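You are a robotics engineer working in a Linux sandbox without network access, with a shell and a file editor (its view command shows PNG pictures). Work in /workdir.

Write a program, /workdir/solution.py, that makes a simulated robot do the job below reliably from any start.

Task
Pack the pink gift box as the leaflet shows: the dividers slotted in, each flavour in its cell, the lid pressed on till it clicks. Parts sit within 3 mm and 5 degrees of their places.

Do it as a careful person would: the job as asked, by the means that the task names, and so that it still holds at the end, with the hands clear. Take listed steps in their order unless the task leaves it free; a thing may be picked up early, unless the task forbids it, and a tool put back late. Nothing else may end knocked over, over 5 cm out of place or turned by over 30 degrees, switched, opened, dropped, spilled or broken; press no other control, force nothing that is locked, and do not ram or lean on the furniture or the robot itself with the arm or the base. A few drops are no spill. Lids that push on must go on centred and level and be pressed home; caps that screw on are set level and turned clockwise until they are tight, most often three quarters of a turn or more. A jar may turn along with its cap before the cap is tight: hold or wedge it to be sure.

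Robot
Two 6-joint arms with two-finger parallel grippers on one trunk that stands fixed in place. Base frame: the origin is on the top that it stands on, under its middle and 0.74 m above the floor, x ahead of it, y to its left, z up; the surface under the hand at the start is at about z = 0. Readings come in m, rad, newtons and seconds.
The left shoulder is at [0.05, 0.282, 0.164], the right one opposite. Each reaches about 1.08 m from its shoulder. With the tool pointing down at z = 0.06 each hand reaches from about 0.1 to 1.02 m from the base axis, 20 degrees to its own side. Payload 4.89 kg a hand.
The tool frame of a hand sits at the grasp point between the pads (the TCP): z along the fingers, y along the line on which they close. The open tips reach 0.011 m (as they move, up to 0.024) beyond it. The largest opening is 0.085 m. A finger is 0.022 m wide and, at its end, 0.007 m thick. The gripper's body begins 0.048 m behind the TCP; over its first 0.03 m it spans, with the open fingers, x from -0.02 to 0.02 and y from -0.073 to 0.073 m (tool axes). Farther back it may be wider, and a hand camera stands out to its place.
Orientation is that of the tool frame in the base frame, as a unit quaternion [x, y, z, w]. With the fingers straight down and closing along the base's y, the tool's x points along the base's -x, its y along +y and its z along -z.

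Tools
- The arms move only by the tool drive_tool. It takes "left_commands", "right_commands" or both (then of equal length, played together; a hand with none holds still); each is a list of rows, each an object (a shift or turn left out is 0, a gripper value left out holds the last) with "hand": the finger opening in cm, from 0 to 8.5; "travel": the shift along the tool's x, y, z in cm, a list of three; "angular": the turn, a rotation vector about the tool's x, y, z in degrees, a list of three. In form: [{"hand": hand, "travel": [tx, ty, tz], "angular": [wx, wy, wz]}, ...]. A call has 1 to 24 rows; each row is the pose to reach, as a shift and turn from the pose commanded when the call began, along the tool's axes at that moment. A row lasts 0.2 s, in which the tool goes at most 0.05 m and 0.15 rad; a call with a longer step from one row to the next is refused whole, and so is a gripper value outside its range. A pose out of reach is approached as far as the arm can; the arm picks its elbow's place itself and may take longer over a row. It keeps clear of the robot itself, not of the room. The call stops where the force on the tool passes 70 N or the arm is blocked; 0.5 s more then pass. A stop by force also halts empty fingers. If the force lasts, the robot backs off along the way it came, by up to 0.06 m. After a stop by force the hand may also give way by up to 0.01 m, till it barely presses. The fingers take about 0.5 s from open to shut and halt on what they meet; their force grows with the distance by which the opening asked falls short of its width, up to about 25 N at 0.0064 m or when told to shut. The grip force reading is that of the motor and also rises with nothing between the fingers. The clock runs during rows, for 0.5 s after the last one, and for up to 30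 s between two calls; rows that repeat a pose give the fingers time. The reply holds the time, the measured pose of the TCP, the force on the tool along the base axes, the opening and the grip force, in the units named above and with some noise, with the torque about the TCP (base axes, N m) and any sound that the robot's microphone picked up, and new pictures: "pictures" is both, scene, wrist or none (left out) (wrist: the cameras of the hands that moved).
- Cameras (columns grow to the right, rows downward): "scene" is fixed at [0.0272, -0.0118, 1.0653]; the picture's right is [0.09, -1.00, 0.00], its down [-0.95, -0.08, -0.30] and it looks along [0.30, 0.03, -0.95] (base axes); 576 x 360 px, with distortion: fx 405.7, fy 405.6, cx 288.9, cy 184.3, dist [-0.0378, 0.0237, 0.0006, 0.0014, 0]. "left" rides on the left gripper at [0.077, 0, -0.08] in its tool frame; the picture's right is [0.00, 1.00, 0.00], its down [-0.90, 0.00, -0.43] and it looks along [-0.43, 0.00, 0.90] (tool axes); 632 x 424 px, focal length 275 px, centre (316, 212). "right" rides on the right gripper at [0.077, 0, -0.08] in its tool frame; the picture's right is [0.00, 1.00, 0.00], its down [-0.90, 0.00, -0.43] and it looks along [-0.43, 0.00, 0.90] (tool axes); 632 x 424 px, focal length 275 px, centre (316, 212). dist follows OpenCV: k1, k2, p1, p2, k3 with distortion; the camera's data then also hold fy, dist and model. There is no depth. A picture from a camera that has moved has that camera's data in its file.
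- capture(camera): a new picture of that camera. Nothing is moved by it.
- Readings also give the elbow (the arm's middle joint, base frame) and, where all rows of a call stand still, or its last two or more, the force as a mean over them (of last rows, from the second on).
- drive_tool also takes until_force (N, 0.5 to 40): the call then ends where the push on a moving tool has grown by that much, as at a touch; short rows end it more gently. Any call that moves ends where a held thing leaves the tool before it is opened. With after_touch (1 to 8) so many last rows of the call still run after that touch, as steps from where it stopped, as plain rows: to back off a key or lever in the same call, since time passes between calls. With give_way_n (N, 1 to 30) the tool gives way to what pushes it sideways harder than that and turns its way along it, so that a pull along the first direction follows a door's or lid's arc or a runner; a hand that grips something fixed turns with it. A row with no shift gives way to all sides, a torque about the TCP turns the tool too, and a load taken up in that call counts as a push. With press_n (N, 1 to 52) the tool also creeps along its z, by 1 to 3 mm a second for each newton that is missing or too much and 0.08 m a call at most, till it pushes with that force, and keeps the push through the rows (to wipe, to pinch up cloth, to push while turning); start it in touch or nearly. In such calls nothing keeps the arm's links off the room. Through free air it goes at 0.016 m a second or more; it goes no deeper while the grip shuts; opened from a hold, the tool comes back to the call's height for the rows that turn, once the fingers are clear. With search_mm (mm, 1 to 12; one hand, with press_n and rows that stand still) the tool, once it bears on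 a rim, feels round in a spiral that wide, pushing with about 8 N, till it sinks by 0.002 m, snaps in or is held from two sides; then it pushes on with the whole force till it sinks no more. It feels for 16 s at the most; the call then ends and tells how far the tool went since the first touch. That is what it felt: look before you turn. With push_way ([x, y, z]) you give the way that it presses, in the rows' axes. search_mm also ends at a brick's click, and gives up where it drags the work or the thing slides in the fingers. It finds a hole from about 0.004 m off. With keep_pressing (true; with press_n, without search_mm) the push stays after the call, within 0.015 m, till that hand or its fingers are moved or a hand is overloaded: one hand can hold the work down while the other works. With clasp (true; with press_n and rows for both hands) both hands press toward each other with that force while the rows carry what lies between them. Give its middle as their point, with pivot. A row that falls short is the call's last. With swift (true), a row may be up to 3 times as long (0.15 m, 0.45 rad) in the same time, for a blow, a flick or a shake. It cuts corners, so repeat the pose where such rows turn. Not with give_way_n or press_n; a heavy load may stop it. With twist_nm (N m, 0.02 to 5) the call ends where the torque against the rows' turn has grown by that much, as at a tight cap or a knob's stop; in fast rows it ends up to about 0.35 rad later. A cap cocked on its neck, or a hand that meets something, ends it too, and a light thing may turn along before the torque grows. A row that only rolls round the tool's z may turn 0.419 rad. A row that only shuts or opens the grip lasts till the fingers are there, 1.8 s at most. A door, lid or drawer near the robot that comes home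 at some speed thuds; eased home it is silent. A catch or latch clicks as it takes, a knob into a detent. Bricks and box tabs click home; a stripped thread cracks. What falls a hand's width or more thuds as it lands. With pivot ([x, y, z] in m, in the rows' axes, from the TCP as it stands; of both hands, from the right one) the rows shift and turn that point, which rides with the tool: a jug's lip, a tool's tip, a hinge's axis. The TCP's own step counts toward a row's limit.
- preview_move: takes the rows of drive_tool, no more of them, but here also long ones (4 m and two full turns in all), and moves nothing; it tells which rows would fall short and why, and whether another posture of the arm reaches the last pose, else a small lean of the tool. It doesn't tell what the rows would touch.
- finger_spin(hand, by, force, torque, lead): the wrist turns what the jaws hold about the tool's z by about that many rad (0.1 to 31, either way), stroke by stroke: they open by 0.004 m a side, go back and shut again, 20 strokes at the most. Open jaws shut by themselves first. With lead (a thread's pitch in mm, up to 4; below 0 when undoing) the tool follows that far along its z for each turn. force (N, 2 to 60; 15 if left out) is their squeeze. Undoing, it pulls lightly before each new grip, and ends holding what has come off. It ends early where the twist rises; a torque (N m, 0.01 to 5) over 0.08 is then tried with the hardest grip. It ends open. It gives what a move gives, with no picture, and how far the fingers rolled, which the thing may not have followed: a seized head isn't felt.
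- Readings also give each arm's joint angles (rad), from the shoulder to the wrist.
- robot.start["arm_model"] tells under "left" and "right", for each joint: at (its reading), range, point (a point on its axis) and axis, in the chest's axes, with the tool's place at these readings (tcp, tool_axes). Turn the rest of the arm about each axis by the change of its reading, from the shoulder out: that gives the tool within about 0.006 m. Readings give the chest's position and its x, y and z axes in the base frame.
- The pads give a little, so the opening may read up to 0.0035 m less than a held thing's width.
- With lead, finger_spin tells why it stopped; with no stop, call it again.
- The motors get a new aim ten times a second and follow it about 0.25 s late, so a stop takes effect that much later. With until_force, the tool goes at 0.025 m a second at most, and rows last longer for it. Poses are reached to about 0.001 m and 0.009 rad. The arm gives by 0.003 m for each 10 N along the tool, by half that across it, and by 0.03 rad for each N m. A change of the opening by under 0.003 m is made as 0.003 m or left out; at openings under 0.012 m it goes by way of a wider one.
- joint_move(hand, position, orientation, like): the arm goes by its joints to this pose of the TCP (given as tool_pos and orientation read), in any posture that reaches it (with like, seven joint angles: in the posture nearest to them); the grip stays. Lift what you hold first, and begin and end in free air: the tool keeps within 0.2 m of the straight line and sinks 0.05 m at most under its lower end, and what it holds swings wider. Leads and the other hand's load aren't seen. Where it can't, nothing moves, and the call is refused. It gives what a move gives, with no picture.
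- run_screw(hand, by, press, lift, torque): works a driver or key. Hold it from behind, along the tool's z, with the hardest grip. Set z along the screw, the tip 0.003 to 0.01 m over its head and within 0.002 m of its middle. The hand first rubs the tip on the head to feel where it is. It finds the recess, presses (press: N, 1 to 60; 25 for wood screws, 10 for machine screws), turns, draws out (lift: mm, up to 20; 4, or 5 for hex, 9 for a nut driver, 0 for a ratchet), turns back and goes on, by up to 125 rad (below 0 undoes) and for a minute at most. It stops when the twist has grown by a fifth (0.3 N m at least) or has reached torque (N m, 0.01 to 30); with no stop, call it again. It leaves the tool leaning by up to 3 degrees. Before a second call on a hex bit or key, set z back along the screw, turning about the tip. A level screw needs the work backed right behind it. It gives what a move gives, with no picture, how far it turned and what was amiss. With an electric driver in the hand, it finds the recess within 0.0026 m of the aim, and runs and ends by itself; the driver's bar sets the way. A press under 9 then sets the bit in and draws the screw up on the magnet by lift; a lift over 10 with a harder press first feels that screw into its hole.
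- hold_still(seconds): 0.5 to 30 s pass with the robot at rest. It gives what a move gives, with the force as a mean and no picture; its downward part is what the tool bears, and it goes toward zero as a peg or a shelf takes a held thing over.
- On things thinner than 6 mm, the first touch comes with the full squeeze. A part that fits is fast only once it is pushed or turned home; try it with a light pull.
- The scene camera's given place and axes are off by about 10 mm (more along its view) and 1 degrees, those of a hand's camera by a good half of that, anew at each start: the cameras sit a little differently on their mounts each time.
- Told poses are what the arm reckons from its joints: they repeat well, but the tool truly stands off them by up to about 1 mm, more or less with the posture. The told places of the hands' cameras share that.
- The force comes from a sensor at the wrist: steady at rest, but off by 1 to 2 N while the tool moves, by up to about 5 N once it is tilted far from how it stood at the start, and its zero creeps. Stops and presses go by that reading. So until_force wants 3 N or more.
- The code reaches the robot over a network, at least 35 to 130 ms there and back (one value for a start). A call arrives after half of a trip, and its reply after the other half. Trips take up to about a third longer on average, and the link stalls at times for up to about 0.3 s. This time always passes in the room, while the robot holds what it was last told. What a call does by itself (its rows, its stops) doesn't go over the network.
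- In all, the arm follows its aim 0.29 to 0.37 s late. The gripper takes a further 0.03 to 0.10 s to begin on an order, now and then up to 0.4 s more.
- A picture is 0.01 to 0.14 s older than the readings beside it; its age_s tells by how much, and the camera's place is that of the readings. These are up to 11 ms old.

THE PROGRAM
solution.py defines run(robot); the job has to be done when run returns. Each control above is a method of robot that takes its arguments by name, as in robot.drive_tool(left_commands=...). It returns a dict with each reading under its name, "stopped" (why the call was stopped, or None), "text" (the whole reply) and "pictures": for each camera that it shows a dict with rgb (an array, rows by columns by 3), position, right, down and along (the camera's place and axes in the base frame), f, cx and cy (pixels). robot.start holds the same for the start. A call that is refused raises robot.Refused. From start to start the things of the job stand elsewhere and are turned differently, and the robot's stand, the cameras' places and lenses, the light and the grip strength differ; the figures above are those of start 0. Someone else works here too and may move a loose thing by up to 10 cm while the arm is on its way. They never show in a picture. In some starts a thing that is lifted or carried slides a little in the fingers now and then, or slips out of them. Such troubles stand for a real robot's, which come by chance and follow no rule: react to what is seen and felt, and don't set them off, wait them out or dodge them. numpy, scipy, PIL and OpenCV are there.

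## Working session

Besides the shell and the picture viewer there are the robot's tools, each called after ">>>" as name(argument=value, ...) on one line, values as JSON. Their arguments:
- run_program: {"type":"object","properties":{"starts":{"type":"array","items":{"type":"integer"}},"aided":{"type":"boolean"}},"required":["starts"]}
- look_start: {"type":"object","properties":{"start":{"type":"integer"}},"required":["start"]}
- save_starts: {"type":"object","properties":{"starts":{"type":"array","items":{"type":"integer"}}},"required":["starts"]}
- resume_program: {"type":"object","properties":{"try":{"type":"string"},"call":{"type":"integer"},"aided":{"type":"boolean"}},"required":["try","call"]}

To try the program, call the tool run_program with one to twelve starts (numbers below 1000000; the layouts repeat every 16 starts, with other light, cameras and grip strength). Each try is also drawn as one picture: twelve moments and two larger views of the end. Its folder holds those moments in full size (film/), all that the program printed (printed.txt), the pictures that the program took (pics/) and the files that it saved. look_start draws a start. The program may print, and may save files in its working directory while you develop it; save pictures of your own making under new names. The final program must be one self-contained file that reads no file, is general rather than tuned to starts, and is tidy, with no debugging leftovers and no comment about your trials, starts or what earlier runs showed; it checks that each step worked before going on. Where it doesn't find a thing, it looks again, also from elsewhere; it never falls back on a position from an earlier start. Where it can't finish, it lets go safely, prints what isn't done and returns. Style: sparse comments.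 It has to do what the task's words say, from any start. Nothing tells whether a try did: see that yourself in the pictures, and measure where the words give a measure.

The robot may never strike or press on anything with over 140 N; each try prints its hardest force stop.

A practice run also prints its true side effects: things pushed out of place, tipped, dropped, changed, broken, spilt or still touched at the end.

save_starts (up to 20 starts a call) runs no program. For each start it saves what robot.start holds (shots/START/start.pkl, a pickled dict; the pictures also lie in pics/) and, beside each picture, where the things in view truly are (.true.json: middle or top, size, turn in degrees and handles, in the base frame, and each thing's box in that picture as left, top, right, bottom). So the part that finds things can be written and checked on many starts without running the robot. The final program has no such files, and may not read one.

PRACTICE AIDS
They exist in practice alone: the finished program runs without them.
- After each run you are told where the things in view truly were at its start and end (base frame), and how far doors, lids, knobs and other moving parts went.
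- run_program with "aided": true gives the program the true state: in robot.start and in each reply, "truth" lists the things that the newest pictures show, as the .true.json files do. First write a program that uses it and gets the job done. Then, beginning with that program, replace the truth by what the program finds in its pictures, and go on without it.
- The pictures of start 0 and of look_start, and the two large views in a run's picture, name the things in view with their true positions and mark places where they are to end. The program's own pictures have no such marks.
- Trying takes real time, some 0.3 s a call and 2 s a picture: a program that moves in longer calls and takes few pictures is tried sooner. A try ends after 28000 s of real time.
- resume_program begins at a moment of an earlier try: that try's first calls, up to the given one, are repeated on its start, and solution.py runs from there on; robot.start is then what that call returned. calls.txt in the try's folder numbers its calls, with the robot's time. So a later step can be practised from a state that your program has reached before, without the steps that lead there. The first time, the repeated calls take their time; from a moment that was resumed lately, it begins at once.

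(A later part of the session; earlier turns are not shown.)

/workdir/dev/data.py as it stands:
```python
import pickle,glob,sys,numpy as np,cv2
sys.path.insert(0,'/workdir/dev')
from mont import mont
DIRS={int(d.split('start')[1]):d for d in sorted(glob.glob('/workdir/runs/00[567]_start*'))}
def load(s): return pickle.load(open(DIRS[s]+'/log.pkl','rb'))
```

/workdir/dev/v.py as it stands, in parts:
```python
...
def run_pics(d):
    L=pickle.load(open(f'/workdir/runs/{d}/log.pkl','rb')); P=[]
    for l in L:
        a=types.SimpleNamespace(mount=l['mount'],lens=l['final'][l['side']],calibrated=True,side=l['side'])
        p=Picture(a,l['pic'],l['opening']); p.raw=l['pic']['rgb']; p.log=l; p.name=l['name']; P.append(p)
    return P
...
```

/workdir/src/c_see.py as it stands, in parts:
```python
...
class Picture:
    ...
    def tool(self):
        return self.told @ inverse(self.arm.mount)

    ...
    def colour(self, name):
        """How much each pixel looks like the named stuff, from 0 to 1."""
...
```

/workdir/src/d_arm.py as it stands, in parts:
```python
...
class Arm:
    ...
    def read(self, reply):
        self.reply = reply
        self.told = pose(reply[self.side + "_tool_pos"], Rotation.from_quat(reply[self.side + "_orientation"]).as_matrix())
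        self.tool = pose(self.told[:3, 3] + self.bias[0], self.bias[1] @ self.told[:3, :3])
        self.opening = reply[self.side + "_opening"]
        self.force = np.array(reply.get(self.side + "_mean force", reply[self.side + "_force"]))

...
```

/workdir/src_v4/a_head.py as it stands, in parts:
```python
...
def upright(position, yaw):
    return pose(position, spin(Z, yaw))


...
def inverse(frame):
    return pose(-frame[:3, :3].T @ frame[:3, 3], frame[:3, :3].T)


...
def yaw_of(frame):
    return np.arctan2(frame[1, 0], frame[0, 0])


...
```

>>> run_program(starts=[15,2,7,4], aided=true)

```text
start 15: the program ran to its end; ended at 1035 s after 696 calls; force stops 0; side effects: none; picture: runs/035_start15/film.png
truly, at the start (base frame, m): pink gift box middle [0.281, 0.006, 0.023], turned 83.0 degrees; short teal divider middle [0.141, -0.057, 0.02], turned 4.0 degrees; long white divider middle [0.075, -0.236, 0.02], turned -61.0 degrees; pandan filled cracker middle [0.303, 0.278, 0.039], turned -55.0 degrees; vanilla filled cracker middle [0.351, 0.311, 0.039], turned -55.0 degrees; chocolate filled cracker middle [0.255, 0.245, 0.039], turned -55.0 degrees; pandan filled cracker middle [0.358, 0.199, 0.039], turned -55.0 degrees; vanilla filled cracker middle [0.405, 0.232, 0.039], turned -55.0 degrees; chocolate filled cracker middle [0.31, 0.166, 0.039], turned -55.0 degrees; clear gift box lid middle [0.393, -0.189, 0.032], turned -93.0 degrees; gift box leaflet middle [0.574, 0.03, 0.133], turned -90.0 degrees; divider rack middle [0.239, -0.212, 0.01], turned -88.0 degrees; cracker rack middle [0.33, 0.239, 0.012], turned -55.0 degrees
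truly, at the end (base frame, m): pink gift box middle [0.42, 0.015, 0.023], turned 89.0 degrees; short teal divider middle [0.42, 0.015, 0.024], turned -1.0 degrees; long white divider middle [0.402, 0.015, 0.024], turned -91.0 degrees; long white divider middle [0.439, 0.015, 0.024], turned -91.0 degrees; pandan filled cracker middle [0.384, 0.054, 0.035], turned -91.0 degrees; vanilla filled cracker middle [0.383, -0.024, 0.035], turned -91.0 degrees; chocolate filled cracker middle [0.421, 0.053, 0.035], turned -91.0 degrees; pandan filled cracker middle [0.42, -0.024, 0.035], turned -91.0 degrees; vanilla filled cracker middle [0.458, 0.053, 0.035], turned -91.0 degrees; chocolate filled cracker middle [0.456, -0.025, 0.035], turned -91.0 degrees; clear gift box lid middle [0.42, 0.015, 0.066], turned -91.0 degrees; snack box tuck flap middle [0.329, -0.69, 0.248], turned to 0.0 degrees (shut 90.0, open 0.0); snack box lid middle [0.329, -0.69, 0.143], turned to 0.0 degrees (shut 90.0, open 0.0); snack box left lid wing middle [0.329, -0.565, 0.146], turned to 0.0 degrees (shut 90.0, open 0.0); snack box right lid wing middle [0.329, -0.815, 0.146], turned to 0.0 degrees (shut 90.0, open 0.0); snack box back wall middle [0.329, -0.69, 0.036], turned to 90.0 degrees (shut 90.0, open 0.0)
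truly, parts that move: snack box right lid wing turns from 90 (shut) to 0 (open) degrees: 0 at the start, 0 to 0 on the way, 0 at the end; snack box right wall top turns from 90 (shut) to 0 (open) degrees: 90 at the start, 90 to 90 on the way, 90 at the end; snack box left outer wall turns from 90 (shut) to 0 (open) degrees: 89.6 at the start, 89.6 to 89.6 on the way, 89.6 at the end; snack box right inner wall turns from 90 (shut) to 0 (open) degrees: 90 at the start, 90 to 90 on the way, 90 at the end; snack box left lid wing turns from 90 (shut) to 0 (open) degrees: 0 at the start, 0 to 0 on the way, 0 at the end; snack box tuck flap turns from 90 (shut) to 0 (open) degrees: 0 at the start, 0 to 0 on the way, 0 at the end; snack box lid turns from 90 (shut) to 0 (open) degrees: 0 at the start, 0 to 0 on the way, 0 at the end; snack box back wall turns from 90 (shut) to 0 (open) degrees: 90 at the start, 90 to 90 on the way, 90 at the end
[124/689] [125/692] box 0.73 [ 1.65 -0.94] -0.1
seated lid 1.05 [-0.05 -0.51 -0.13] [ 0.17 -0.   -0.07]
END cpu 126 real 1458

start 2: the program ran to its end; ended at 942 s after 628 calls; force stops 0; side effects: none; picture: runs/035_start2/film.png
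truly, at the start (base frame, m): pink gift box middle [0.265, -0.103, 0.023], turned 69.0 degrees; long white divider middle [0.419, -0.198, 0.02], turned -64.0 degrees; long white divider middle [0.297, -0.33, 0.028], turned -95.0 degrees; pandan filled cracker middle [0.392, 0.161, 0.039], turned -98.0 degrees; vanilla filled cracker middle [0.45, 0.153, 0.039], turned -98.0 degrees; chocolate filled cracker middle [0.335, 0.168, 0.039], turned -98.0 degrees; pandan filled cracker middle [0.38, 0.065, 0.039], turned -98.0 degrees; vanilla filled cracker middle [0.437, 0.058, 0.039], turned -98.0 degrees; chocolate filled cracker middle [0.322, 0.073, 0.039], turned -98.0 degrees; clear gift box lid middle [0.495, -0.411, 0.032], turned 16.0 degrees; cracker rack middle [0.386, 0.113, 0.012], turned -98.0 degrees; gift box leaflet middle [0.619, -0.098, 0.133], turned -89.0 degrees; drink middle [0.395, -0.565, 0.02], turned -90.0 degrees; snack box left lid wing middle [0.379, -0.715, 0.146], turned to 0.0 degrees (shut 90.0, open 0.0)
truly, at the end (base frame, m): pink gift box middle [0.266, -0.101, 0.023], turned 69.0 degrees; short teal divider middle [0.266, -0.101, 0.024], turned 159.0 degrees; long white divider middle [0.249, -0.094, 0.024], turned -111.0 degrees; long white divider middle [0.283, -0.108, 0.024], turned -112.0 degrees; pandan filled cracker middle [0.245, -0.05, 0.035], turned -112.0 degrees; vanilla filled cracker middle [0.314, -0.078, 0.035], turned -112.0 degrees; chocolate filled cracker middle [0.28, -0.065, 0.035], turned -111.0 degrees; pandan filled cracker middle [0.252, -0.136, 0.035], turned -112.0 degrees; vanilla filled cracker middle [0.217, -0.122, 0.035], turned -111.0 degrees; chocolate filled cracker middle [0.287, -0.15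, 0.035], turned -112.0 degrees; clear gift box lid middle [0.266, -0.101, 0.066], turned 68.0 degrees; snack box tuck flap middle [0.379, -0.84, 0.248], turned to 0.0 degrees (shut 90.0, open 0.0); snack box left lid wing middle [0.379, -0.715, 0.146], turned to 0.0 degrees (shut 90.0, open 0.0); snack box lid middle [0.379, -0.84, 0.143], turned to 0.0 degrees (shut 90.0, open 0.0); snack box left wall top middle [0.305, -0.736, 0.071], turned to 90.0 degrees (shut 90.0, open 0.0); snack box left outer wall middle [0.305, -0.734, 0.036], turned to 89.6 degrees (shut 90.0, open 0.0)
truly, parts that move: snack box left lid wing turns from 90 (shut) to 0 (open) degrees: 0 at the start, 0 to 0 on the way, 0 at the end; snack box tuck flap turns from 90 (shut) to 0 (open) degrees: 0 at the start, 0 to 0 on the way, 0 at the end; snack box lid turns from 90 (shut) to 0 (open) degrees: 0 at the start, 0 to 0 on the way, 0 at the end; snack box left wall top turns from 90 (shut) to 0 (open) degrees: 90 at the start, 90 to 90 on the way, 90 at the end; snack box left outer wall turns from 90 (shut) to 0 (open) degrees: 89.6 at the start, 89.6 to 89.6 on the way, 89.6 at the end
[109/623] [110/626] box 0.63 [0.19 0.11] 0.06
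seated lid 1.03 [-0.42  0.33 -0.15] [ 0.21  0.   -0.55]
END cpu 125 real 1233

start 7: the program ran to its end; ended at 1552 s after 902 calls; force stops 0; side effects: none; picture: runs/035_start7/film.png
truly, at the start (base frame, m): pink gift box middle [0.202, -0.082, 0.023], turned -62.0 degrees; short teal divider middle [0.091, -0.252, 0.02], turned -146.0 degrees; long white divider middle [0.389, -0.147, 0.02], turned -165.0 degrees; long white divider middle [0.334, -0.299, 0.028], turned -92.0 degrees; pandan filled cracker middle [0.286, 0.233, 0.039], turned -64.0 degrees; vanilla filled cracker middle [0.338, 0.259, 0.039], turned -64.0 degrees; chocolate filled cracker middle [0.234, 0.208, 0.039], turned -64.0 degrees; pandan filled cracker middle [0.329, 0.147, 0.039], turned -64.0 degrees; vanilla filled cracker middle [0.381, 0.173, 0.039], turned -64.0 degrees; chocolate filled cracker middle [0.277, 0.122, 0.039], turned -64.0 degrees; clear gift box lid middle [0.435, -0.295, 0.032], turned -90.0 degrees; cracker rack middle [0.307, 0.19, 0.012], turned -64.0 degrees; gift box leaflet middle [0.61, -0.058, 0.133], turned -90.0 degrees; drink middle [0.395, -0.515, 0.02], turned -90.0 degrees
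truly, at the end (base frame, m): pink gift box middle [0.204, -0.08, 0.023], turned -62.0 degrees; short teal divider middle [0.204, -0.08, 0.024], turned -152.0 degrees; long white divider middle [0.221, -0.071, 0.024], turned 118.0 degrees; long white divider middle [0.188, -0.088, 0.024], turned 118.0 degrees; pandan filled cracker middle [0.222, -0.114, 0.035], turned 118.0 degrees; vanilla filled cracker middle [0.218, -0.028, 0.035], turned -62.0 degrees; chocolate filled cracker middle [0.255, -0.096, 0.035], turned 118.0 degrees; pandan filled cracker middle [0.154, -0.063, 0.035], turned 118.0 degrees; vanilla filled cracker middle [0.19, -0.13, 0.035], turned 118.0 degrees; chocolate filled cracker middle [0.187, -0.045, 0.035], turned 118.0 degrees; clear gift box lid middle [0.204, -0.08, 0.066], turned 118.0 degrees; snack box tuck flap middle [0.379, -0.79, 0.248], turned to 0.0 degrees (shut 90.0, open 0.0); snack box left lid wing middle [0.379, -0.665, 0.146], turned to 0.0 degrees (shut 90.0, open 0.0); snack box lid middle [0.379, -0.79, 0.143], turned to 0.0 degrees (shut 90.0, open 0.0); snack box right lid wing middle [0.379, -0.915, 0.146], turned to 0.0 degrees (shut 90.0, open 0.0); snack box left wall top middle [0.305, -0.686, 0.071], turned to 90.0 degrees (shut 90.0, open 0.0)
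truly, parts that move: snack box tuck flap turns from 90 (shut) to 0 (open) degrees: 0 at the start, 0 to 0 on the way, 0 at the end; snack box left lid wing turns from 90 (shut) to 0 (open) degrees: 0 at the start, 0 to 0 on the way, 0 at the end; snack box lid turns from 90 (shut) to 0 (open) degrees: 0 at the start, 0 to 0 on the way, 0 at the end; snack box left wall top turns from 90 (shut) to 0 (open) degrees: 90 at the start, 90 to 90 on the way, 90 at the end; snack box left outer wall turns from 90 (shut) to 0 (open) degrees: 89.6 at the start, 89.6 to 89.6 on the way, 89.6 at the end; snack box right lid wing turns from 90 (shut) to 0 (open) degrees: 0 at the start, 0 to 0 on the way, 0 at the end
[133/895] [134/898] box 0.8 [ 0.54 -0.41] 0.11
seated lid 1.04 [ 0.49 -0.15 -0.09] [-0.25 -0.01  0.08]
END cpu 169 real 2081

start 4: the program ran to its end; ended at 1117 s after 775 calls; force stops 0; side effects: none; picture: runs/035_start4/film.png
truly, at the start (base frame, m): pink gift box middle [0.179, -0.05, 0.023], turned 180.0 degrees; short teal divider middle [0.449, 0.003, 0.02], turned -42.0 degrees; long white divider middle [0.069, -0.229, 0.02], turned 112.0 degrees; long white divider middle [0.324, -0.063, 0.02], turned 59.0 degrees; pandan filled cracker middle [0.278, 0.228, 0.039], turned -56.0 degrees; vanilla filled cracker middle [0.326, 0.261, 0.039], turned -56.0 degrees; chocolate filled cracker middle [0.23, 0.196, 0.039], turned -56.0 degrees; pandan filled cracker middle [0.332, 0.149, 0.039], turned -56.0 degrees; vanilla filled cracker middle [0.38, 0.182, 0.039], turned -56.0 degrees; chocolate filled cracker middle [0.284, 0.116, 0.039], turned -56.0 degrees; clear gift box lid middle [0.419, -0.32, 0.032], turned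 88.0 degrees; gift box leaflet middle [0.609, -0.09, 0.133], turned -90.0 degrees; drink middle [0.395, -0.515, 0.02], turned -90.0 degrees; cracker rack middle [0.305, 0.189, 0.012], turned -56.0 degrees; divider rack middle [0.275, -0.295, 0.01], turned -90.0 degrees; snack box left lid wing middle [0.379, -0.665, 0.146], turned to 0.0 degrees (shut 90.0, open 0.0)
truly, at the end (base frame, m): pink gift box middle [0.179, -0.051, 0.023], turned -180.0 degrees; short teal divider middle [0.179, -0.051, 0.024], turned -90.0 degrees; long white divider middle [0.179, -0.07, 0.024], turned -180.0 degrees; long white divider middle [0.179, -0.033, 0.024], turned -180.0 degrees; pandan filled cracker middle [0.14, -0.089, 0.035], turned -180.0 degrees; vanilla filled cracker middle [0.139, -0.015, 0.035], turned -180.0 degrees; chocolate filled cracker middle [0.14, -0.051, 0.035], turned -180.0 degrees; pandan filled cracker middle [0.217, -0.052, 0.035], turned -180.0 degrees; vanilla filled cracker middle [0.216, -0.088, 0.035], turned -179.0 degrees; chocolate filled cracker middle [0.218, -0.015, 0.035], turned 180.0 degrees; clear gift box lid middle [0.179, -0.051, 0.066], turned 0.0 degrees; snack box tuck flap middle [0.379, -0.79, 0.248], turned to 0.0 degrees (shut 90.0, open 0.0); snack box left lid wing middle [0.379, -0.665, 0.146], turned to 0.0 degrees (shut 90.0, open 0.0); snack box lid middle [0.379, -0.79, 0.143], turned to 0.0 degrees (shut 90.0, open 0.0); snack box right lid wing middle [0.379, -0.914, 0.146], turned to 0.0 degrees (shut 90.0, open 0.0); snack box left wall top middle [0.305, -0.686, 0.071], turned to 90.0 degrees (shut 90.0, open 0.0)
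truly, parts that move: snack box left lid wing turns from 90 (shut) to 0 (open) degrees: 0 at the start, 0 to 0 on the way, 0 at the end; snack box tuck flap turns from 90 (shut) to 0 (open) degrees: 0 at the start, 0 to 0 on the way, 0 at the end; snack box lid turns from 90 (shut) to 0 (open) degrees: 0 at the start, 0 to 0 on the way, 0 at the end; snack box right lid wing turns from 90 (shut) to 0 (open) degrees: 0 at the start, 0 to 0 on the way, 0 at the end; snack box back wall turns from 90 (shut) to 0 (open) degrees: 90 at the start, 90 to 90 on the way, 90 at the end; snack box left wall top turns from 90 (shut) to 0 (open) degrees: 90 at the start, 90 to 90 on the way, 90 at the end
[127/768] [128/771] box 0.66 [ 1.39 -1.83] -0.14
seated lid 0.99 [-3.7   0.31 -0.12] [-0.14 -0.03 -0.11]
END cpu 99 real 1574
```

```bash
cd /workdir && python dev/res.py 035 2>&1 | cut -c1-2500; grep -n "sought box\|box 0\.[0-5]\|DROPP\|moved\|STOP\|way" runs/035_start15/out.txt | cut -c1-220
```

```text
035_start15 |teal R <17/65 DROPPING teal False> <17/65 ODD 74 drive_tool [('heard', 'thud')]> <17/65 teal: DROPPED> R |whit Lf <28/135 DROPPING white False> <28/135 white: DROPPED> Lf box0.0 <37/181 sought box 0.3552609440734119 [ 0.36 -0.22]> <41/193 sought box 0.3370551341956243 [ 0.02 -0.06]> <45/205 sought box 0.2500189606155531 [0.04 0.21]> <49/218 sought box 0.18369575784102998 [ 0.09 -0.26]> <49/218 white: the box was not found> box0.0 <55/272 sought box 0.9286210332649961 [0.42 0.01]> Lf Lf |whit Lf Lf <67/330 DROPPING white True> <67/330 white: DROPPED> Lf Lf taps2 |pand Lf |pand Lf |vani Lf |vani Lf <98/516 DROPPING vanilla True> <98/516 vanilla: DROPPED> Lf |choc Lf |choc Lf |lid Lf snap@23.47 box0.73 <125/692 END cpu 126 real 1458>
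035_start2 |teal R <17/65 DROPPING teal False> <17/65 ODD 74 drive_tool [('heard', 'thud')]> <17/65 teal: DROPPED> Re |whit L <31/152 DROPPING white False> <31/152 white: DROPPED> L |whit Lf |pand Lf |pand Lf <54/290 DROPPING pandan False> <54/290 ODD 299 drive_tool [('heard', 'thud')]> <54/290 pandan: DROPPED> Lf Lf |vani Lf <67/362 DROPPING vanilla False> <67/362 ODD 371 drive_tool [('heard', 'thud')]> <67/362 vanilla: DROPPED> Lf held0.63 |vani Lf |choc Lf <84/462 DROPPING chocolate True> <84/462 chocolate: DROPPED> Lf |choc Lf <95/526 DROPPING chocolate False> <95/526 chocolate: DROPPED> Lf held0.64 |lid R snap@16.87 box0.63 <110/626 END cpu 125 real 1233>
035_start4 |teal R taps8 |whit Lf |whit Lf |pand Lf |pand Lf <41/231 DROPPING pandan True> <41/231 pandan: DROPPED> Lf box0.68 <51/282 sought box 0.9776398862296315 [ 0.18 -0.05]> box0.69 box0.78 |vani Lf held0.62 box0.73 <62/335 sought box 0.909804150678528 [ 0.18 -0.05]> held0.63 box0.79 |vani Lf <68/366 DROPPING vanilla False> <68/366 ODD 375 drive_tool [('heard', 'thud')]> <68/366 vanilla: DROPPED> Lf |choc Lf |choc Lf <85/466 DROPPING chocolate True> <85/466 chocolate: DROPPED> Lf <90/495 missed [-0.24 -0.5 2.93] [-0.6 -0.77 -7.79]> <90/495 chocolate: the fingers did not get it> Lf held0.53 held0.58 held0.62 <98/547 sought box 0.9409699152800661 [ 0.18 -0.05]> held0.57 held0.6 box0.79 <103/580 sought box 0.8735946292118656 [ 0.18 -0.05]> held0.58 held0.6 <108/613 sought box 0.9045189626474793 [ 0.18 -0.05]> <108/613 chocolate: it does not go in> Lf box0.74 <118/662 sought box 0.8758423087367366 [ 0.18 -0.05]> taps21 |lid Lf snap@30.86 box0.66 taps20 <128/771 END cpu 99 real 1574>
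035_start7 |teal Lf <17/68 DROPPING teal False> <17/68 ODD 77 drive_tool [('heard', 'thud')]> <17/68 teal: DROPPED> Lf taps1 |whit Lf <30/149 white: it cannot be set in with this grip> Lf held0.61 <41/249 sought box 0.9972186395847694 [ 0.2 -0.08]> <46/312 sought box 0.9978625777170518 [ 0.21 -0.08]> taps44 |whit Lf <56/369 white: it cannot be set in with this grip> Lf <61/402 DROPPING white False> <61/402 white: DROPPED> Lf held0.39 taps21 |pand Lf <72/509 DROPPING pandan False> <72/509 pandan: DROPPED> Lf |pand Lf |vani Lf <89/613 DROPPING vanilla False> <89/613 vanilla: DROPPED> Lf |vani Lf |choc Lf <106/717 DROPPING chocolate True> <106/717 chocolate: DROPPED> Lf held0.54 <113/758 chocolate: it cannot be set in with this grip> Lf |choc Lf |lid Lf snap@18.24 <134/898 END cpu 169 real 2081>
16:DROPPING teal False
18:teal: DROPPED
42:DROPPING white False
43:white: DROPPED
55:box 0.0 [0. 0.] -0.0
56:[35/175] [36/178] [37/181] sought box 0.3552609440734119 [ 0.36 -0.22]
57:[38/184] [39/187] [40/190] [41/193] sought box 0.3370551341956243 [ 0.02 -0.06]
58:[42/196] [43/199] [44/202] [45/205] sought box 0.2500189606155531 [0.04 0.21]
59:[46/208] [47/212] [48/215] [49/218] sought box 0.18369575784102998 [ 0.09 -0.26]
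61:[50/257] [51/260] [52/263] box 0.0 [0. 0.] -0.0
62:[53/266] [54/269] [55/272] sought box 0.9286210332649961 [0.42 0.01]
86:DROPPING white True
87:white: DROPPED
145:DROPPING vanilla True
146:vanilla: DROPPED
```

```bash
cd /workdir && sed -n 36,80p runs/035_start15/out.txt | cut -c1-260; cat dev/k19.py; cat > dev/k80.py <<'E'
from v import *
L=pickle.load(open('/workdir/runs/035_start15/log.pkl','rb'))
for i in range(26,56):
    l=L[i]; T=l['truth'] or []
    print(i,l['call'],l['name'],[(t['name'][:10],np.round(t['centre'],3).tolist(),round(t.get('yaw',0))) for t in T if t['name'] in('pink gift box','long white divider')])
E
cd dev && python k80.py | cut -c1-260
```

```text
[25/119] [26/122] box 1.0 [ 0.33 -0.2 ] 0.04
seated teal 1.05 [-0.63 -0.1  -0.02] [-0.01 -0.03 -0.2 ]
== white
plan white left 2.65 0.0 0.0318 [  74.66 -236.53    0.18]
[27/132] [28/135] close 0.96 [0.85 1.13 0.11] [ 0.11 -0.29 -0.01] [  76.06 -236.73    0.29]
gripped 0.01 24.2 [-0.41  0.16  0.56]
DROPPING white False
white: DROPPED
[29/149] [30/152] [31/155] box 0.99 [1.88 0.84] -0.07
noted white [(1.0, [0.267, 0.008, 0.003], ''), (0.82, [0.284, -0.209, 0.021], ''), (0.5, [0.457, 0.037, 0.043], ''), (0.5, [0.458, -0.034, 0.003], ''), (0.5, [0.14, -0.201, 0.006], 'lying'), (0.44, [0.241, -0.121, 0.005], 'lying')]
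noted lid [(0.97, [0.392, -0.19, 0.0], '')]
noted pandan [(0.74, [0.304, 0.278, 0.006], ''), (0.63, [0.359, 0.199, 0.007], '')]
noted vanilla [(0.72, [0.352, 0.311, 0.007], ''), (0.68, [0.406, 0.232, 0.007], '')]
noted chocolate [(0.67, [0.31, 0.165, 0.009], ''), (0.66, [0.257, 0.245, 0.007], '')]
plan white left 2.65 0.0 0.0318 [266.88   8.1    2.55]
[32/160] [33/163] close 0.86 [ 1.7  -0.61  2.55] [-0.88 -2.17  0.08] [267.51   9.81   5.1 ]
gripped 0.0104 24.9 [-1.4   0.76  2.62]
[34/172] held 0.67 [-6.91  0.19  1.46] [-0.04  6.21 -0.95]
held 0.98 [ 6.61  1.97 11.76] [  0.4  -10.28   1.45]
box 0.0 [0. 0.] -0.0
[35/175] [36/178] [37/181] sought box 0.3552609440734119 [ 0.36 -0.22]
[38/184] [39/187] [40/190] [41/193] sought box 0.3370551341956243 [ 0.02 -0.06]
[42/196] [43/199] [44/202] [45/205] sought box 0.2500189606155531 [0.04 0.21]
[46/208] [47/212] [48/215] [49/218] sought box 0.18369575784102998 [ 0.09 -0.26]
white: the box was not found
[50/257] [51/260] [52/263] box 0.0 [0. 0.] -0.0
[53/266] [54/269] [55/272] sought box 0.9286210332649961 [0.42 0.01]
noted white [(1.0, [0.42, -0.32, 0.0], ''), (0.82, [0.284, -0.209, 0.021], ''), (0.5, [0.14, -0.201, 0.006], 'lying'), (0.48, [0.296, -0.144, 0.04], ''), (0.41, [0.168, 0.124, 0.001], ''), (0.4, [0.25, -0.12, 0.008], 'lying'), (0.28, [0.22, 0.152, 0.002], ''),
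noted lid [(0.97, [0.393, -0.189, 0.0], '')]
noted pandan [(0.74, [0.304, 0.278, 0.006], ''), (0.63, [0.359, 0.199, 0.007], '')]
noted vanilla [(0.72, [0.352, 0.311, 0.007], ''), (0.68, [0.406, 0.232, 0.007], '')]
noted chocolate [(0.7, [0.311, 0.165, 0.009], ''), (0.66, [0.257, 0.245, 0.007], '')]
plan white left 2.65 0.0 0.0318 [ 420. -320.    0.]
[56/277] [57/280] close 0.88 [-7.13 -3.48  1.72] [-0.45  0.93 -1.87] [ 412.87 -323.48    1.72]
plan white left 2.65 0.0 0.0318 [ 412.87 -323.48    1.72]
[58/284] [59/287] close 0.92 [ 0.35 -0.3  -0.9 ] [-0.05 -0.45 -0.14] [ 413.19 -323.8     0.82]
gripped 0.01 25.2 [ 0.49 -0.18  0.57]
[60/296] held 0.98 [-0.03  0.35  0.16] [-0.   0.  -0.1]
box 0.93 [0.3  0.53] 0.07
[61/298] held 0.96 [ 0.02 -0.13 -0.55] [-0.    0.04 -0.11]
box 0.89 [-0.06 -0.14] -0.03
   in -4.8 [-0.19 -0.27  0.95] [ 0.03  0.12 -0.22] [0.4 0.3 0.3] False
[62/312] [63/315] box 0.9 [-0.03 -0.03] 0.19
seated white 1.06 [-0.64  0.2  -0.12] [-0.06  0.03 -0.14]
== white
from v import *
import sys
P=run_pics(sys.argv[1]); ims=[]
for i in map(int,sys.argv[2:]):
    p=P[i]; T=[t for t in p.log['truth'] if kind(t) not in (None,"box")]
    tgt=(p.tool@shift(z=0 if p.log['held'] and p.name=='hand_over' and 0 else 0.06))[:3,3]
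    t=min(T,key=lambda t:norm(t['centre']-tgt)); print(i,p.name,p.log['side'],t['centre'],t['tilt'],t['yaw'],t['foot_top_z'],p.tool[:3,3]*1000,p.tool[:3,2])
    u,v_=p.project(np.array(t['centre'])).astype(int); r=int(os.environ.get("R",105))
    im=cv2.copyMakeBorder(p.raw,r,r,r,r,cv2.BORDER_CONSTANT)[max(v_,0):max(v_,0)+2*r,max(u,0):max(u,0)+2*r]
    im=cv2.resize(im,(420,420),interpolation=cv2.INTER_CUBIC); cv2.putText(im,str(i),(2,16),0,0.6,(0,0,255),2); ims.append(im)
while len(ims)%3: ims.append(ims[0]*0)
cv2.imwrite('/tmp/a.png',np.vstack([np.hstack(ims[i:i+3]) for i in range(0,len(ims),3)])[...,::-1])
26 122 side_view [('pink gift ', [0.281, 0.007, 0.023], 83), ('long white', [0.075, -0.236, 0.02], -61), ('long white', [0.279, -0.211, 0.028], -88)]
27 132 look_closely [('pink gift ', [0.281, 0.007, 0.023], 83), ('long white', [0.075, -0.236, 0.02], -61), ('long white', [0.279, -0.211, 0.028], -88)]
28 135 side_view [('pink gift ', [0.281, 0.007, 0.023], 83), ('long white', [0.075, -0.236, 0.02], -61), ('long white', [0.279, -0.211, 0.028], -88)]
29 149 view [('pink gift ', [0.281, 0.007, 0.023], 83), ('long white', [0.263, 0.009, 0.024], -97), ('long white', [0.279, -0.211, 0.028], -88)]
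30 152 view [('pink gift ', [0.281, 0.007, 0.023], 83), ('long white', [0.263, 0.009, 0.024], -97), ('long white', [0.279, -0.211, 0.028], -88)]
31 155 view [('pink gift ', [0.281, 0.007, 0.023], 83), ('long white', [0.263, 0.009, 0.024], -97), ('long white', [0.279, -0.211, 0.028], -88)]
32 160 look_closely [('pink gift ', [0.281, 0.007, 0.023], 83), ('long white', [0.263, 0.009, 0.024], -97), ('long white', [0.279, -0.211, 0.028], -88)]
33 163 side_view [('pink gift ', [0.281, 0.007, 0.023], 83), ('long white', [0.263, 0.009, 0.024], -97), ('long white', [0.279, -0.211, 0.028], -88)]
34 172 bring [('pink gift ', [0.281, 0.005, 0.147], 83), ('long white', [0.263, 0.007, 0.156], -97), ('long white', [0.279, -0.211, 0.028], -88)]
35 175 view [('pink gift ', [0.259, -0.028, 0.251], -69), ('long white', [0.276, -0.022, 0.259], 111), ('long white', [0.279, -0.211, 0.028], -88)]
36 178 view [('pink gift ', [0.338, -0.012, 0.25], 0), ('long white', [0.338, 0.007, 0.258], 180), ('long white', [0.279, -0.211, 0.028], -88)]
37 181 view [('pink gift ', [0.294, 0.03, 0.251], 69), ('long white', [0.277, 0.037, 0.259], -111), ('long white', [0.279, -0.211, 0.028], -88)]
38 184 view [('pink gift ', [0.437, 0.274, 0.307], 22), ('long white', [0.433, 0.291, 0.315], -158), ('long white', [0.279, -0.211, 0.028], -88)]
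39 187 view [('pink gift ', [0.24, 0.138, 0.307], -110), ('long white', [0.257, 0.129, 0.316], 70), ('long white', [0.279, -0.211, 0.028], -88)]
40 190 view [('pink gift ', [0.233, -0.204, 0.305], -106), ('long white', [0.25, -0.211, 0.314], 74), ('long white', [0.279, -0.211, 0.028], -88)]
41 193 view [('pink gift ', [0.424, -0.083, 0.307], -24), ('long white', [0.434, -0.067, 0.316], 156), ('long white', [0.279, -0.211, 0.028], -88)]
42 196 view [('pink gift ', [0.42, 0.261, 0.305], 21), ('long white', [0.416, 0.279, 0.314], -159), ('long white', [0.279, -0.211, 0.028], -88)]
43 199 view [('pink gift ', [0.276, 0.072, 0.305], -130), ('long white', [0.288, 0.059, 0.314], 50), ('long white', [0.279, -0.211, 0.028], -88)]
44 202 view [('pink gift ', [0.295, -0.197, 0.305], -74), ('long white', [0.313, -0.194, 0.314], 106), ('long white', [0.279, -0.211, 0.028], -88)]
45 205 view [('pink gift ', [0.38, -0.085, 0.307], 1), ('long white', [0.382, -0.067, 0.315], -179), ('long white', [0.279, -0.211, 0.028], -88)]
46 208 view [('pink gift ', [0.503, 0.319, 0.306], 33), ('long white', [0.495, 0.336, 0.315], -147), ('long white', [0.279, -0.211, 0.028], -88)]
47 212 view [('pink gift ', [0.222, 0.159, 0.307], -134), ('long white', [0.233, 0.144, 0.316], 46), ('long white', [0.279, -0.211, 0.028], -88)]
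48 215 view [('pink gift ', [0.337, -0.195, 0.303], -65), ('long white', [0.355, -0.189, 0.312], 115), ('long white', [0.279, -0.211, 0.028], -88)]
49 218 view [('pink gift ', [0.422, -0.006, 0.305], -1), ('long white', [0.425, 0.013, 0.314], 179), ('long white', [0.279, -0.211, 0.028], -88)]
50 257 view [('pink gift ', [0.419, 0.013, 0.023], 88), ('long white', [0.413, -0.324, 0.02], 178), ('long white', [0.279, -0.211, 0.028], -88)]
51 260 view [('pink gift ', [0.419, 0.013, 0.023], 88), ('long white', [0.413, -0.324, 0.02], 178), ('long white', [0.279, -0.211, 0.028], -88)]
52 263 view [('pink gift ', [0.419, 0.013, 0.023], 88), ('long white', [0.413, -0.324, 0.02], 178), ('long white', [0.279, -0.211, 0.028], -88)]
53 266 view [('pink gift ', [0.419, 0.013, 0.023], 88), ('long white', [0.413, -0.324, 0.02], 178), ('long white', [0.279, -0.211, 0.028], -88)]
54 269 view [('pink gift ', [0.419, 0.013, 0.023], 88), ('long white', [0.413, -0.324, 0.02], 178), ('long white', [0.279, -0.211, 0.028], -88)]
55 272 view [('pink gift ', [0.419, 0.013, 0.023], 88), ('long white', [0.413, -0.324, 0.02], 178), ('long white', [0.279, -0.211, 0.028], -88)]
```

```bash
cd /workdir/dev && cat > k81.py <<'E'
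from v import *
import sys
for run in sys.argv[1:]:
    P=run_pics('/workdir/runs/'+run) if 0 else run_pics(run)
    out=[]
    for i,p in enumerate(P):
        if p.name=='bring' and p.log['held'][0]!='lid':
            h=(p.tool@p.log['held'][1])[2,3]
            if h>0.085: out.append('%d:%s h%.0f pink%.3f'%(i,p.log['held'][0][:2],h*1000,p.colour('pink').mean()))
    print(run,' | '.join(out))
    print('   low',' '.join('%.3f'%p.colour('pink').mean() for p in P if p.name=='bring' and (p.tool@p.log['held'][1])[2,3]<0.07))
E
sed -n '/def run_pics/,/^def [a-z_]*(/p' v.py | head -20; python k81.py 035_start15 035_start4 2>&1 | cut -c1-900; sed -n '/== chocolate/,$p' ../runs/035_start4/out.txt | cut -c1-170 | grep -v "^noted lid" | sed -n 14,130p
```

```text
def run_pics(d):
    L=pickle.load(open(f'/workdir/runs/{d}/log.pkl','rb')); P=[]
    for l in L:
        a=types.SimpleNamespace(mount=l['mount'],lens=l['final'][l['side']],calibrated=True,side=l['side'])
        p=Picture(a,l['pic'],l['opening']); p.raw=l['pic']['rgb']; p.log=l; p.name=l['name']; P.append(p)
    return P
def show_fit(p,k=3,crop=None):
035_start15 23:te h135 pink0.091 | 34:wh h135 pink0.212 | 60:wh h136 pink0.095 | 75:wh h135 pink0.080 | 81:pa h94 pink0.079 | 87:pa h94 pink0.112 | 93:va h96 pink0.089 | 104:va h94 pink0.060 | 110:ch h95 pink0.046 | 116:ch h95 pink0.048
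   low 0.171 0.150 0.144 0.091 0.124 0.110 0.076 0.051 0.036
035_start4 18:te h135 pink0.098 | 24:wh h135 pink0.066 | 30:wh h134 pink0.057 | 36:pa h94 pink0.109 | 47:pa h95 pink0.047 | 52:pa h94 pink0.048 | 58:va h95 pink0.036 | 63:va h95 pink0.037 | 74:va h95 pink0.057 | 80:ch h95 pink0.043 | 93:ch h95 pink0.022 | 94:ch h95 pink0.017 | 99:ch h94 pink0.017 | 104:ch h95 pink0.017 | 114:ch h94 pink0.022 | 119:ch h95 pink0.022
   low 0.191 0.116 0.101 0.131 0.059 0.058 0.042 0.042 0.057 0.041 0.021 0.020 0.021 0.025 0.024
[84/463] [85/466] close 0.89 [-0.33 -0.31  1.02] [-0.02 -0.12 -0.39] [230.38 194.34   8.05]
gripped 0.0211 13.3 [-0.18  0.4   0.54]
DROPPING chocolate True
chocolate: DROPPED
[86/481] [87/484] [88/487] box 0.93 [-0.61 -0.03] 0.18
noted chocolate [(0.9, [0.142, -0.05, 0.006], ''), (0.28, [0.278, -0.24, 0.024], 'lying'), (0.28, [0.294, -0.264, 0.032], 'lying')]
plan chocolate left 2.65 0.0 0.0286 [142.49 -50.21   5.54]
[89/492] [90/495] close 0.88 [-1.59  0.51  0.02] [-0.04 -0.31 -0.1 ] [140.9  -49.68   5.57]
missed [-0.24 -0.5   2.93] [-0.6  -0.77 -7.79]
chocolate: the fingers did not get it
plan chocolate left 2.65 0.0 0.0286 [140.9  -49.68   5.57]
[91/502] [92/505] close 0.81 [ 2.52 -5.19 -0.79] [-4.65 -2.06  0.19] [143.37 -54.9    4.79]
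gripped 0.0218 15.0 [-0.15  0.83  1.01]
[93/514] held 0.53 [ 0.07  0.   -2.05] [-0.   -0.01 -0.02]
held 0.58 [ 4.27 -0.71 -0.75] [-0.   -9.17  0.02]
box 0.89 [-0.57 -0.3 ] -0.07
[94/518] held 0.66 [-0.03 -0.13  0.01] [-0.    0.   -0.01]
box 0.86 [0.68 0.14] -0.14
[95/520] held 0.62 [ 0.01 -0.02  0.65] [ 0.    0.   -0.02]
box 0.84 [0.34 0.26] 0.18
   in 32.0 [ 0.38 -0.1  33.08] [-0.35 -0.16  0.24] [0.3 0.2 0.2] False
   in 28.1 [ 1.63  0.01 32.43] [0.   0.3  0.33] [0.  0.1 0.4] False
   in 28.1 [-0.47  0.13 33.52] [-0.04 -0.62 -0.24] [ 2.1 -0.5  0.7] False
   in 28.5 [-0.78  0.33 33.03] [-0.04  0.3  -0.24] [0.7 0.1 0.4] False
   in 28.1 [-0.47 -1.29 32.93] [0.   0.3  0.33] [0.6 0.6 0.1] False
   in 28.1 [ 1.82  1.23 32.76] [-0.04 -0.27 -0.24] [0.4 0.3 0.7] False
   in 28.1 [ 1.04 -0.76 32.68] [ 0.33 -0.04  0.19] [0.7 0.4 0.3] False
[96/541] [97/544] [98/547] sought box 0.9409699152800661 [ 0.18 -0.05]
[99/551] held 0.57 [-0.01 -0.01 -0.29] [-0.   -0.    0.06]
box 0.9 [-0.67  0.27] 0.04
[100/553] held 0.6 [0.05 0.01 0.48] [-0.    0.   -0.01]
box 0.79 [ 1.16 -0.01] -0.06
   in 32.0 [ 0.3  -0.07 32.7 ] [0.15 0.12 0.11] [0.2 0.4 0.8] False
   in 27.7 [ 1.2   0.43 32.5 ] [0.15 0.12 0.11] [1.  0.3 0.2] False
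   in 27.7 [-0.38 -0.62 33.16] [-0.31 -0.22  0.03] [0.5 0.8 0. ] False
   in 28.2 [-0.16  1.33 32.78] [0.15 0.01 0.11] [0.9 0.3 0.7] False
   in 27.8 [-0.6  -1.47 33.1 ] [0.15 0.12 0.11] [0.3 0.4 0.4] False
   in 28.1 [ 2.07  0.73 32.47] [-0.23 -0.11 -0.44] [0.2 0.5 0.2] False
   in 27.7 [ 0.7  -0.47 32.4 ] [0.15 0.12 0.11] [0.4 0.3 0.2] False
[101/574] [102/577] [103/580] sought box 0.8735946292118656 [ 0.18 -0.05]
[104/584] held 0.58 [-0.02 -0.01 -0.52] [-0.   -0.    0.06]
box 0.82 [-0.34  0.11] -0.01
[105/586] held 0.6 [0.02 0.02 0.32] [ 0.    0.   -0.02]
box 0.88 [0.1  0.02] -0.07
   in 32.0 [-0.47 -0.13 34.68] [ 0.12  0.3  -0.08] [0.7 0.5 0.2] False
   in 29.7 [ 1.92  0.11 32.5 ] [ 0.24 -0.27 -0.09] [0.3 0.6 0.2] False
   in 27.5 [ 2.15 -0.17 32.14] [-0.18 -0.04  0.4 ] [0.9 0.7 0.9] False
   in 27.5 [ 0.64 -0.15 32.34] [-0.23 -0.04 -0.17] [0.3 0.6 0.2] False
   in 27.5 [ 1.13  0.81 32.17] [ 0.23  0.3  -0.21] [0.2 0.1 0.6] False
   in 27.5 [ 1.27 -0.14 32.19] [ 0.15 -0.39  0.26] [0.6 0.1 0. ] False
   in 27.5 [ 1.71  0.35 31.85] [-0.22  0.07 -0.06] [0.9 0.5 0.7] False
[106/607] [107/610] [108/613] sought box 0.9045189626474793 [ 0.18 -0.05]
chocolate: it does not go in
[109/626] [110/629] [111/632] box 0.96 [-0.02 -0.28] -0.04
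noted chocolate [(0.95, [0.319, 0.004, 0.001], ''), (0.32, [0.247, -0.266, 0.027], 'lying'), (0.25, [0.319, 0.123, 0.011], 'lying')]
plan chocolate left 2.65 0.0 0.0426 [319.3    3.6    0.93]
[112/637] [113/640] close 0.97 [ 0.53 -0.23 -0.87] [ 0.04 -0.41  0.  ] [319.54   4.13   0.06]
gripped 0.0211 13.4 [-0.13  0.28  0.55]
[114/649] held 0.82 [ 0.83 -0.59 -1.07] [-0.    0.04  0.03]
box 0.91 [-0.59 -0.13] 0.09
[115/651] held 0.84 [-0.46  0.02  0.5 ] [ 0.    0.01 -0.  ]
box 0.74 [-0.48  0.31] 0.19
[116/656] [117/659] [118/662] sought box 0.8758423087367366 [ 0.18 -0.05]
[119/666] held 0.83 [ 0.61 -0.09 -0.65] [ 0.    0.03 -0.03]
box 0.91 [-0.55 -0.03] 0.14
[120/668] held 0.88 [-0.73  0.01  1.22] [-0.    0.01  0.  ]
box 0.82 [0.33 0.16] 0.07
   in -4.0 [-0.17  0.16 -0.02] [-0.31  0.01 -0.19] [0.  0.4 0. ] False
[121/682] [122/685] box 0.85 [-0.25 -0.12] -0.11
seated chocolate 0.95 [-0.49  0.33 -0.05] [-0.03 -0.01 -0.14]
== lid
plan lid left 2.65 0.0 0.0333 [ 418.78 -320.22    0.  ]
[123/690] [124/693] close 0.95 [-1.41 -0.13  0.  ] [ 0.    0.   -1.59] [ 418.89 -321.63    0.  ]
gripped 0.0119 34.0 [0.25 0.4  0.66]
[125/702] held 0.96 [ 0.26 -0.52 -0.2 ] [-0.    0.    0.08]
box 0.8 [ 1.43 -0.33] 0.0
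[126/704] held 0.97 [ 0.17 -0.02 -0.14] [-0.   -0.01  0.01]
box 0.91 [2.94 0.59] 0.15
   in 8.0 [-0.02 -0.44 11.66] [-0.05  0.06 -0.02] [0.1 0.5 0.8] False
   in 6.7 [ 0.75  0.25 11.66] [-0.05  0.18 -0.02] [-0.2 -0.2  0.5] False
   in 6.7 [-1.69 -0.   10.26] [ 0.07  0.29 -0.02] [ 0.2  0.7 -0.2] False
   in 6.7 [ 0.46  0.99 12.06] [ 0.07 -0.17  0.1 ] [-0.2  0.   0.6] False
   in 7.1 [ 0.55 -0.61 11.76] [ 0.07 -0.17 -0.02] [0.3 0.4 0.3] False
   in 6.8 [ 0.76  0.49 12.26] [ 0.07 -0.17 -0.02] [ 0.   0.3 -0.2] False
   in 7.3 [ 0.5  -0.21 10.86] [ 0.07  0.64 -0.02] [0.  0.5 0.2] False
   in 6.7 [-0.5   0.36 12.46] [-0.05 -0.62 -0.02] [0.1 0.2 0.3] False
   in 7.5 [-1.69 -0.74  9.76] [-0.05  0.29 -0.02] [-0.3  0.   0.2] False
   in 6.7 [-0.28  0.27 12.16] [ 0.3  -0.05  0.44] [ 0.   0.5 -0.7] False
   in 7.2 [ 0.31 -0.26 12.06] [-0.39 -0.05 -0.48] [ 0.2 -0.1 -0.7] False
   in 7.1 [ 1.72  0.22 11.56] [ 0.18 -0.05  0.44] [-0.1  0.7 -0.1] False
   in 6.7 [ 0.27 -0.65 10.76] [-0.04  0.41 -0.47] [0.  0.3 0.1] False
   in 6.7 [-1.37  0.54 11.96] [ 0.18 -0.05  0.56] [ 0.2  0.5 -0.3] False
   in 7.0 [-1.12 -0.28 12.16] [-0.16 -0.28 -0.48] [-0.2 -0.2 -0.1] False
   in 7.2 [-0.68  1.32 10.96] [-0.16  0.29  0.56] [ 0.2  0.  -0.2] False
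   in 6.7 [ 0.95  0.02 11.56] [ 0.18 -0.17 -0.59] [0.3 0.4 0. ] False
   in 6.7 [ 0.06 -0.47 11.56] [ 0.18 -0.17  0.44] [ 0.4  0.5 -0.1] False
   in 6.7 [-0.2  -0.74 10.96] [-0.04  0.29 -0.47] [-0.1  0.2  0.3] False
   in 6.7 [ 2.65  0.34 11.16] [-0.05  0.18  0.1 ] [0.4 0.3 0.1] False
   in 6.7 [-2.71 -0.23  6.56] [-0.05 -0.28  0.1 ] [-1.98  0.52  0.51] False
   lid [178.23 -50.58 107.72] [-0.09  0.17 -0.5 ] 
   lid [178.33 -50.58 106.22] [-0.01  0.19 -0.67] 
   lid [178.23 -50.38 104.72] [-0.19  0.5  -0.52] 
   lid [177.93 -50.38 103.42] [-0.36  0.37 -0.41] 
   lid [177.93 -50.38 103.02] [-0.58  0.7   2.44] 
   lid [177.93 -50.48 102.92] [-1.17  1.77  7.85] 
   lid [177.93 -50.58 102.92] [-1.58  2.49 10.57] 
   lid [178.23 -50.78 103.02] [-1.85  3.15 13.22] 
   lid [178.53 -50.68 103.02] [-4.07  2.64 18.19] 
   lid [178.53 -50.98 102.92] [-3.04  4.68 20.93] 
   lid [178.63 -50.88 102.92] [-3.35  2.45 25.21] 
   lid [178.53 -51.18 102.82] [-2.05  4.22 27.89] 
  ODD 761 drive_tool [('heard', 'snap')]
   lid [178.23 -50.98 101.82] [-5.07  5.5  30.86] snap
   lid [178.33 -51.28 101.72] [-4.28  9.05 33.72] snap
   lid [178.53 -51.38 101.72] [-5.14  5.85 37.94] snap
[127/768] [128/771] box 0.66 [ 1.39 -1.83] -0.14
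seated lid 0.99 [-3.7   0.31 -0.12] [-0.14 -0.03 -0.11]
```

```bash
cd /workdir/dev && cat > k82.py <<'E'
from v import *
import sys,gc
runs=[os.path.basename(d[:-8]) for d in sorted(glob.glob('/workdir/runs/0[23][0-9]_*/log.pkl')) if int(os.path.basename(d[:-8])[:3]) in (23,24,25,27,28,29,30,31,34,35)]
keep=[]
for run in runs:
    L=pickle.load(open(f'/workdir/runs/{run}/log.pkl','rb'))
    row=[]
    for i,l in enumerate(L):
        if l['name']=='bring' and l['held'] and l['held'][0]=='lid' and i+1<len(L) and l['truth']:
            t=[t for t in l['truth'] if t['name']=='pink gift box']
            if not t: continue
            tb=upright((*t[0]['centre'][:2],0),yaw_of(l['box']))
            row.append('%5.1f,%4.1f>%5.1f,%4.1f'%(*(1000*(inverse(tb)@l['box'])[:2,3]),*(1000*(inverse(tb)@L[i+1]['box'])[:2,3])))
            keep.append((run,i,l,L[i+1]['box']))
    out=open(f'/workdir/runs/{run}/out.txt').read().split('== lid')[-1]
    print('%-12s'%run,' | '.join(row),'taps',out.count('   in '),flush=True)
    del L; gc.collect()
pickle.dump(keep,open('/tmp/lidlooks.pkl','wb'))
E
python k82.py | cut -c1-150
```

```text
023_start33   -0.8,-1.3> -0.8,-1.4 |  -0.8,-1.4> -0.8,-1.4 taps 1
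023_start36    0.0, 0.9>  0.8, 1.0 |   0.8, 1.0>  0.8, 0.9 taps 1
023_start38   -0.4, 1.0> -0.7, 1.1 |  -0.7, 1.1> -0.4, 0.9 taps 1
023_start39   -0.2,-0.8> -0.4,-0.6 |  -0.4,-0.6> -0.5,-0.6 taps 1
024_start48   -0.4,-0.7>  0.3,-0.7 |   0.3,-0.7>  0.2,-0.7 taps 1
024_start49    0.7,-0.5>  0.5,-0.7 |   0.5,-0.7>  0.8,-0.6 taps 1
024_start50    0.5, 0.5>  0.8, 1.1 |   0.8, 1.1>  0.5, 0.7 taps 1
024_start51   -0.8,-0.7> -0.2,-0.4 |  -0.2,-0.4> -0.2,-0.6 taps 1
024_start52   -0.4, 0.2>  0.3, 0.0 |   0.3, 0.0>  0.2,-0.2 taps 1
024_start53   -1.7, 0.4> -1.0, 0.1 |  -1.0, 0.1> -1.2, 0.2 taps 1
024_start54   -1.1, 0.6> -1.5, 0.3 |  -1.5, 0.3> -1.3, 0.3 taps 1
024_start55   -0.1,-0.4> -0.0,-0.3 |  -0.0,-0.3> -0.3,-0.4 taps 1
024_start56   -1.6, 0.4> -1.3, 0.7 |  -1.3, 0.7> -1.0, 0.2 taps 1
024_start57    0.0,-0.4>  0.1,-0.3 |   0.1,-0.3>  0.0,-0.2 taps 1
024_start58    0.9, 0.4>  1.1, 0.4 |   1.1, 0.4>  1.3, 0.5 taps 3
024_start59   -1.0, 1.9> -0.6, 2.0 |  -0.6, 2.0> -0.2, 1.5 taps 1
025_start60   80.3,41.6> 80.3,41.6 |   0.8, 1.2>  1.0, 1.0 |   1.0, 1.0>  1.2, 1.2 taps 1
025_start61  -16.7,37.5>-16.7,37.5 |  -0.6, 0.7> -0.1, 0.7 |  -0.1, 0.7> -0.2, 0.7 taps 1
025_start62   58.8,-59.8> 58.8,-59.8 |   1.1,-0.9>  1.3,-0.9 |   1.3,-0.9>  1.2,-1.1 taps 1
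025_start63   -7.3,25.3> -7.3,25.3 |  -0.5, 0.3> -0.6, 0.0 |  -0.6, 0.0> -0.4, 0.3 taps 1
030_start1    taps 5
030_start10   taps 3
030_start3    taps 8
030_start69   taps 3
031_start10   taps 9
031_start3    taps 4
031_start69   taps 68
034_start0    -0.5, 0.0> -0.3, 0.1 |  -0.3, 0.1> -0.3, 0.2 taps 1
034_start76   -1.1, 0.0> -0.5, 0.2 |  -0.5, 0.2> -0.6, 0.3 taps 1
034_start92    0.4,-1.5>  0.4,-1.6 |   0.4,-1.6>  0.7,-1.4 taps 1
034_start95   -0.3,-0.2> -0.6, 0.1 |  -0.6, 0.1> -0.2,-0.2 taps 1
035_start15    0.0, 1.0> -0.2, 1.0 |  -0.2, 1.0> -0.6, 0.8 taps 1
035_start2    -0.7, 0.5>  0.6,-0.4 |   0.6,-0.4>  1.1, 0.1 taps 1
035_start4    -0.9,-1.1>  0.5,-1.4 |   0.5,-1.4>  3.5,-0.8 taps 21
035_start7    -0.6, 1.9> -1.0, 2.2 |  -1.0, 2.2> -0.9, 1.9 taps 1
```

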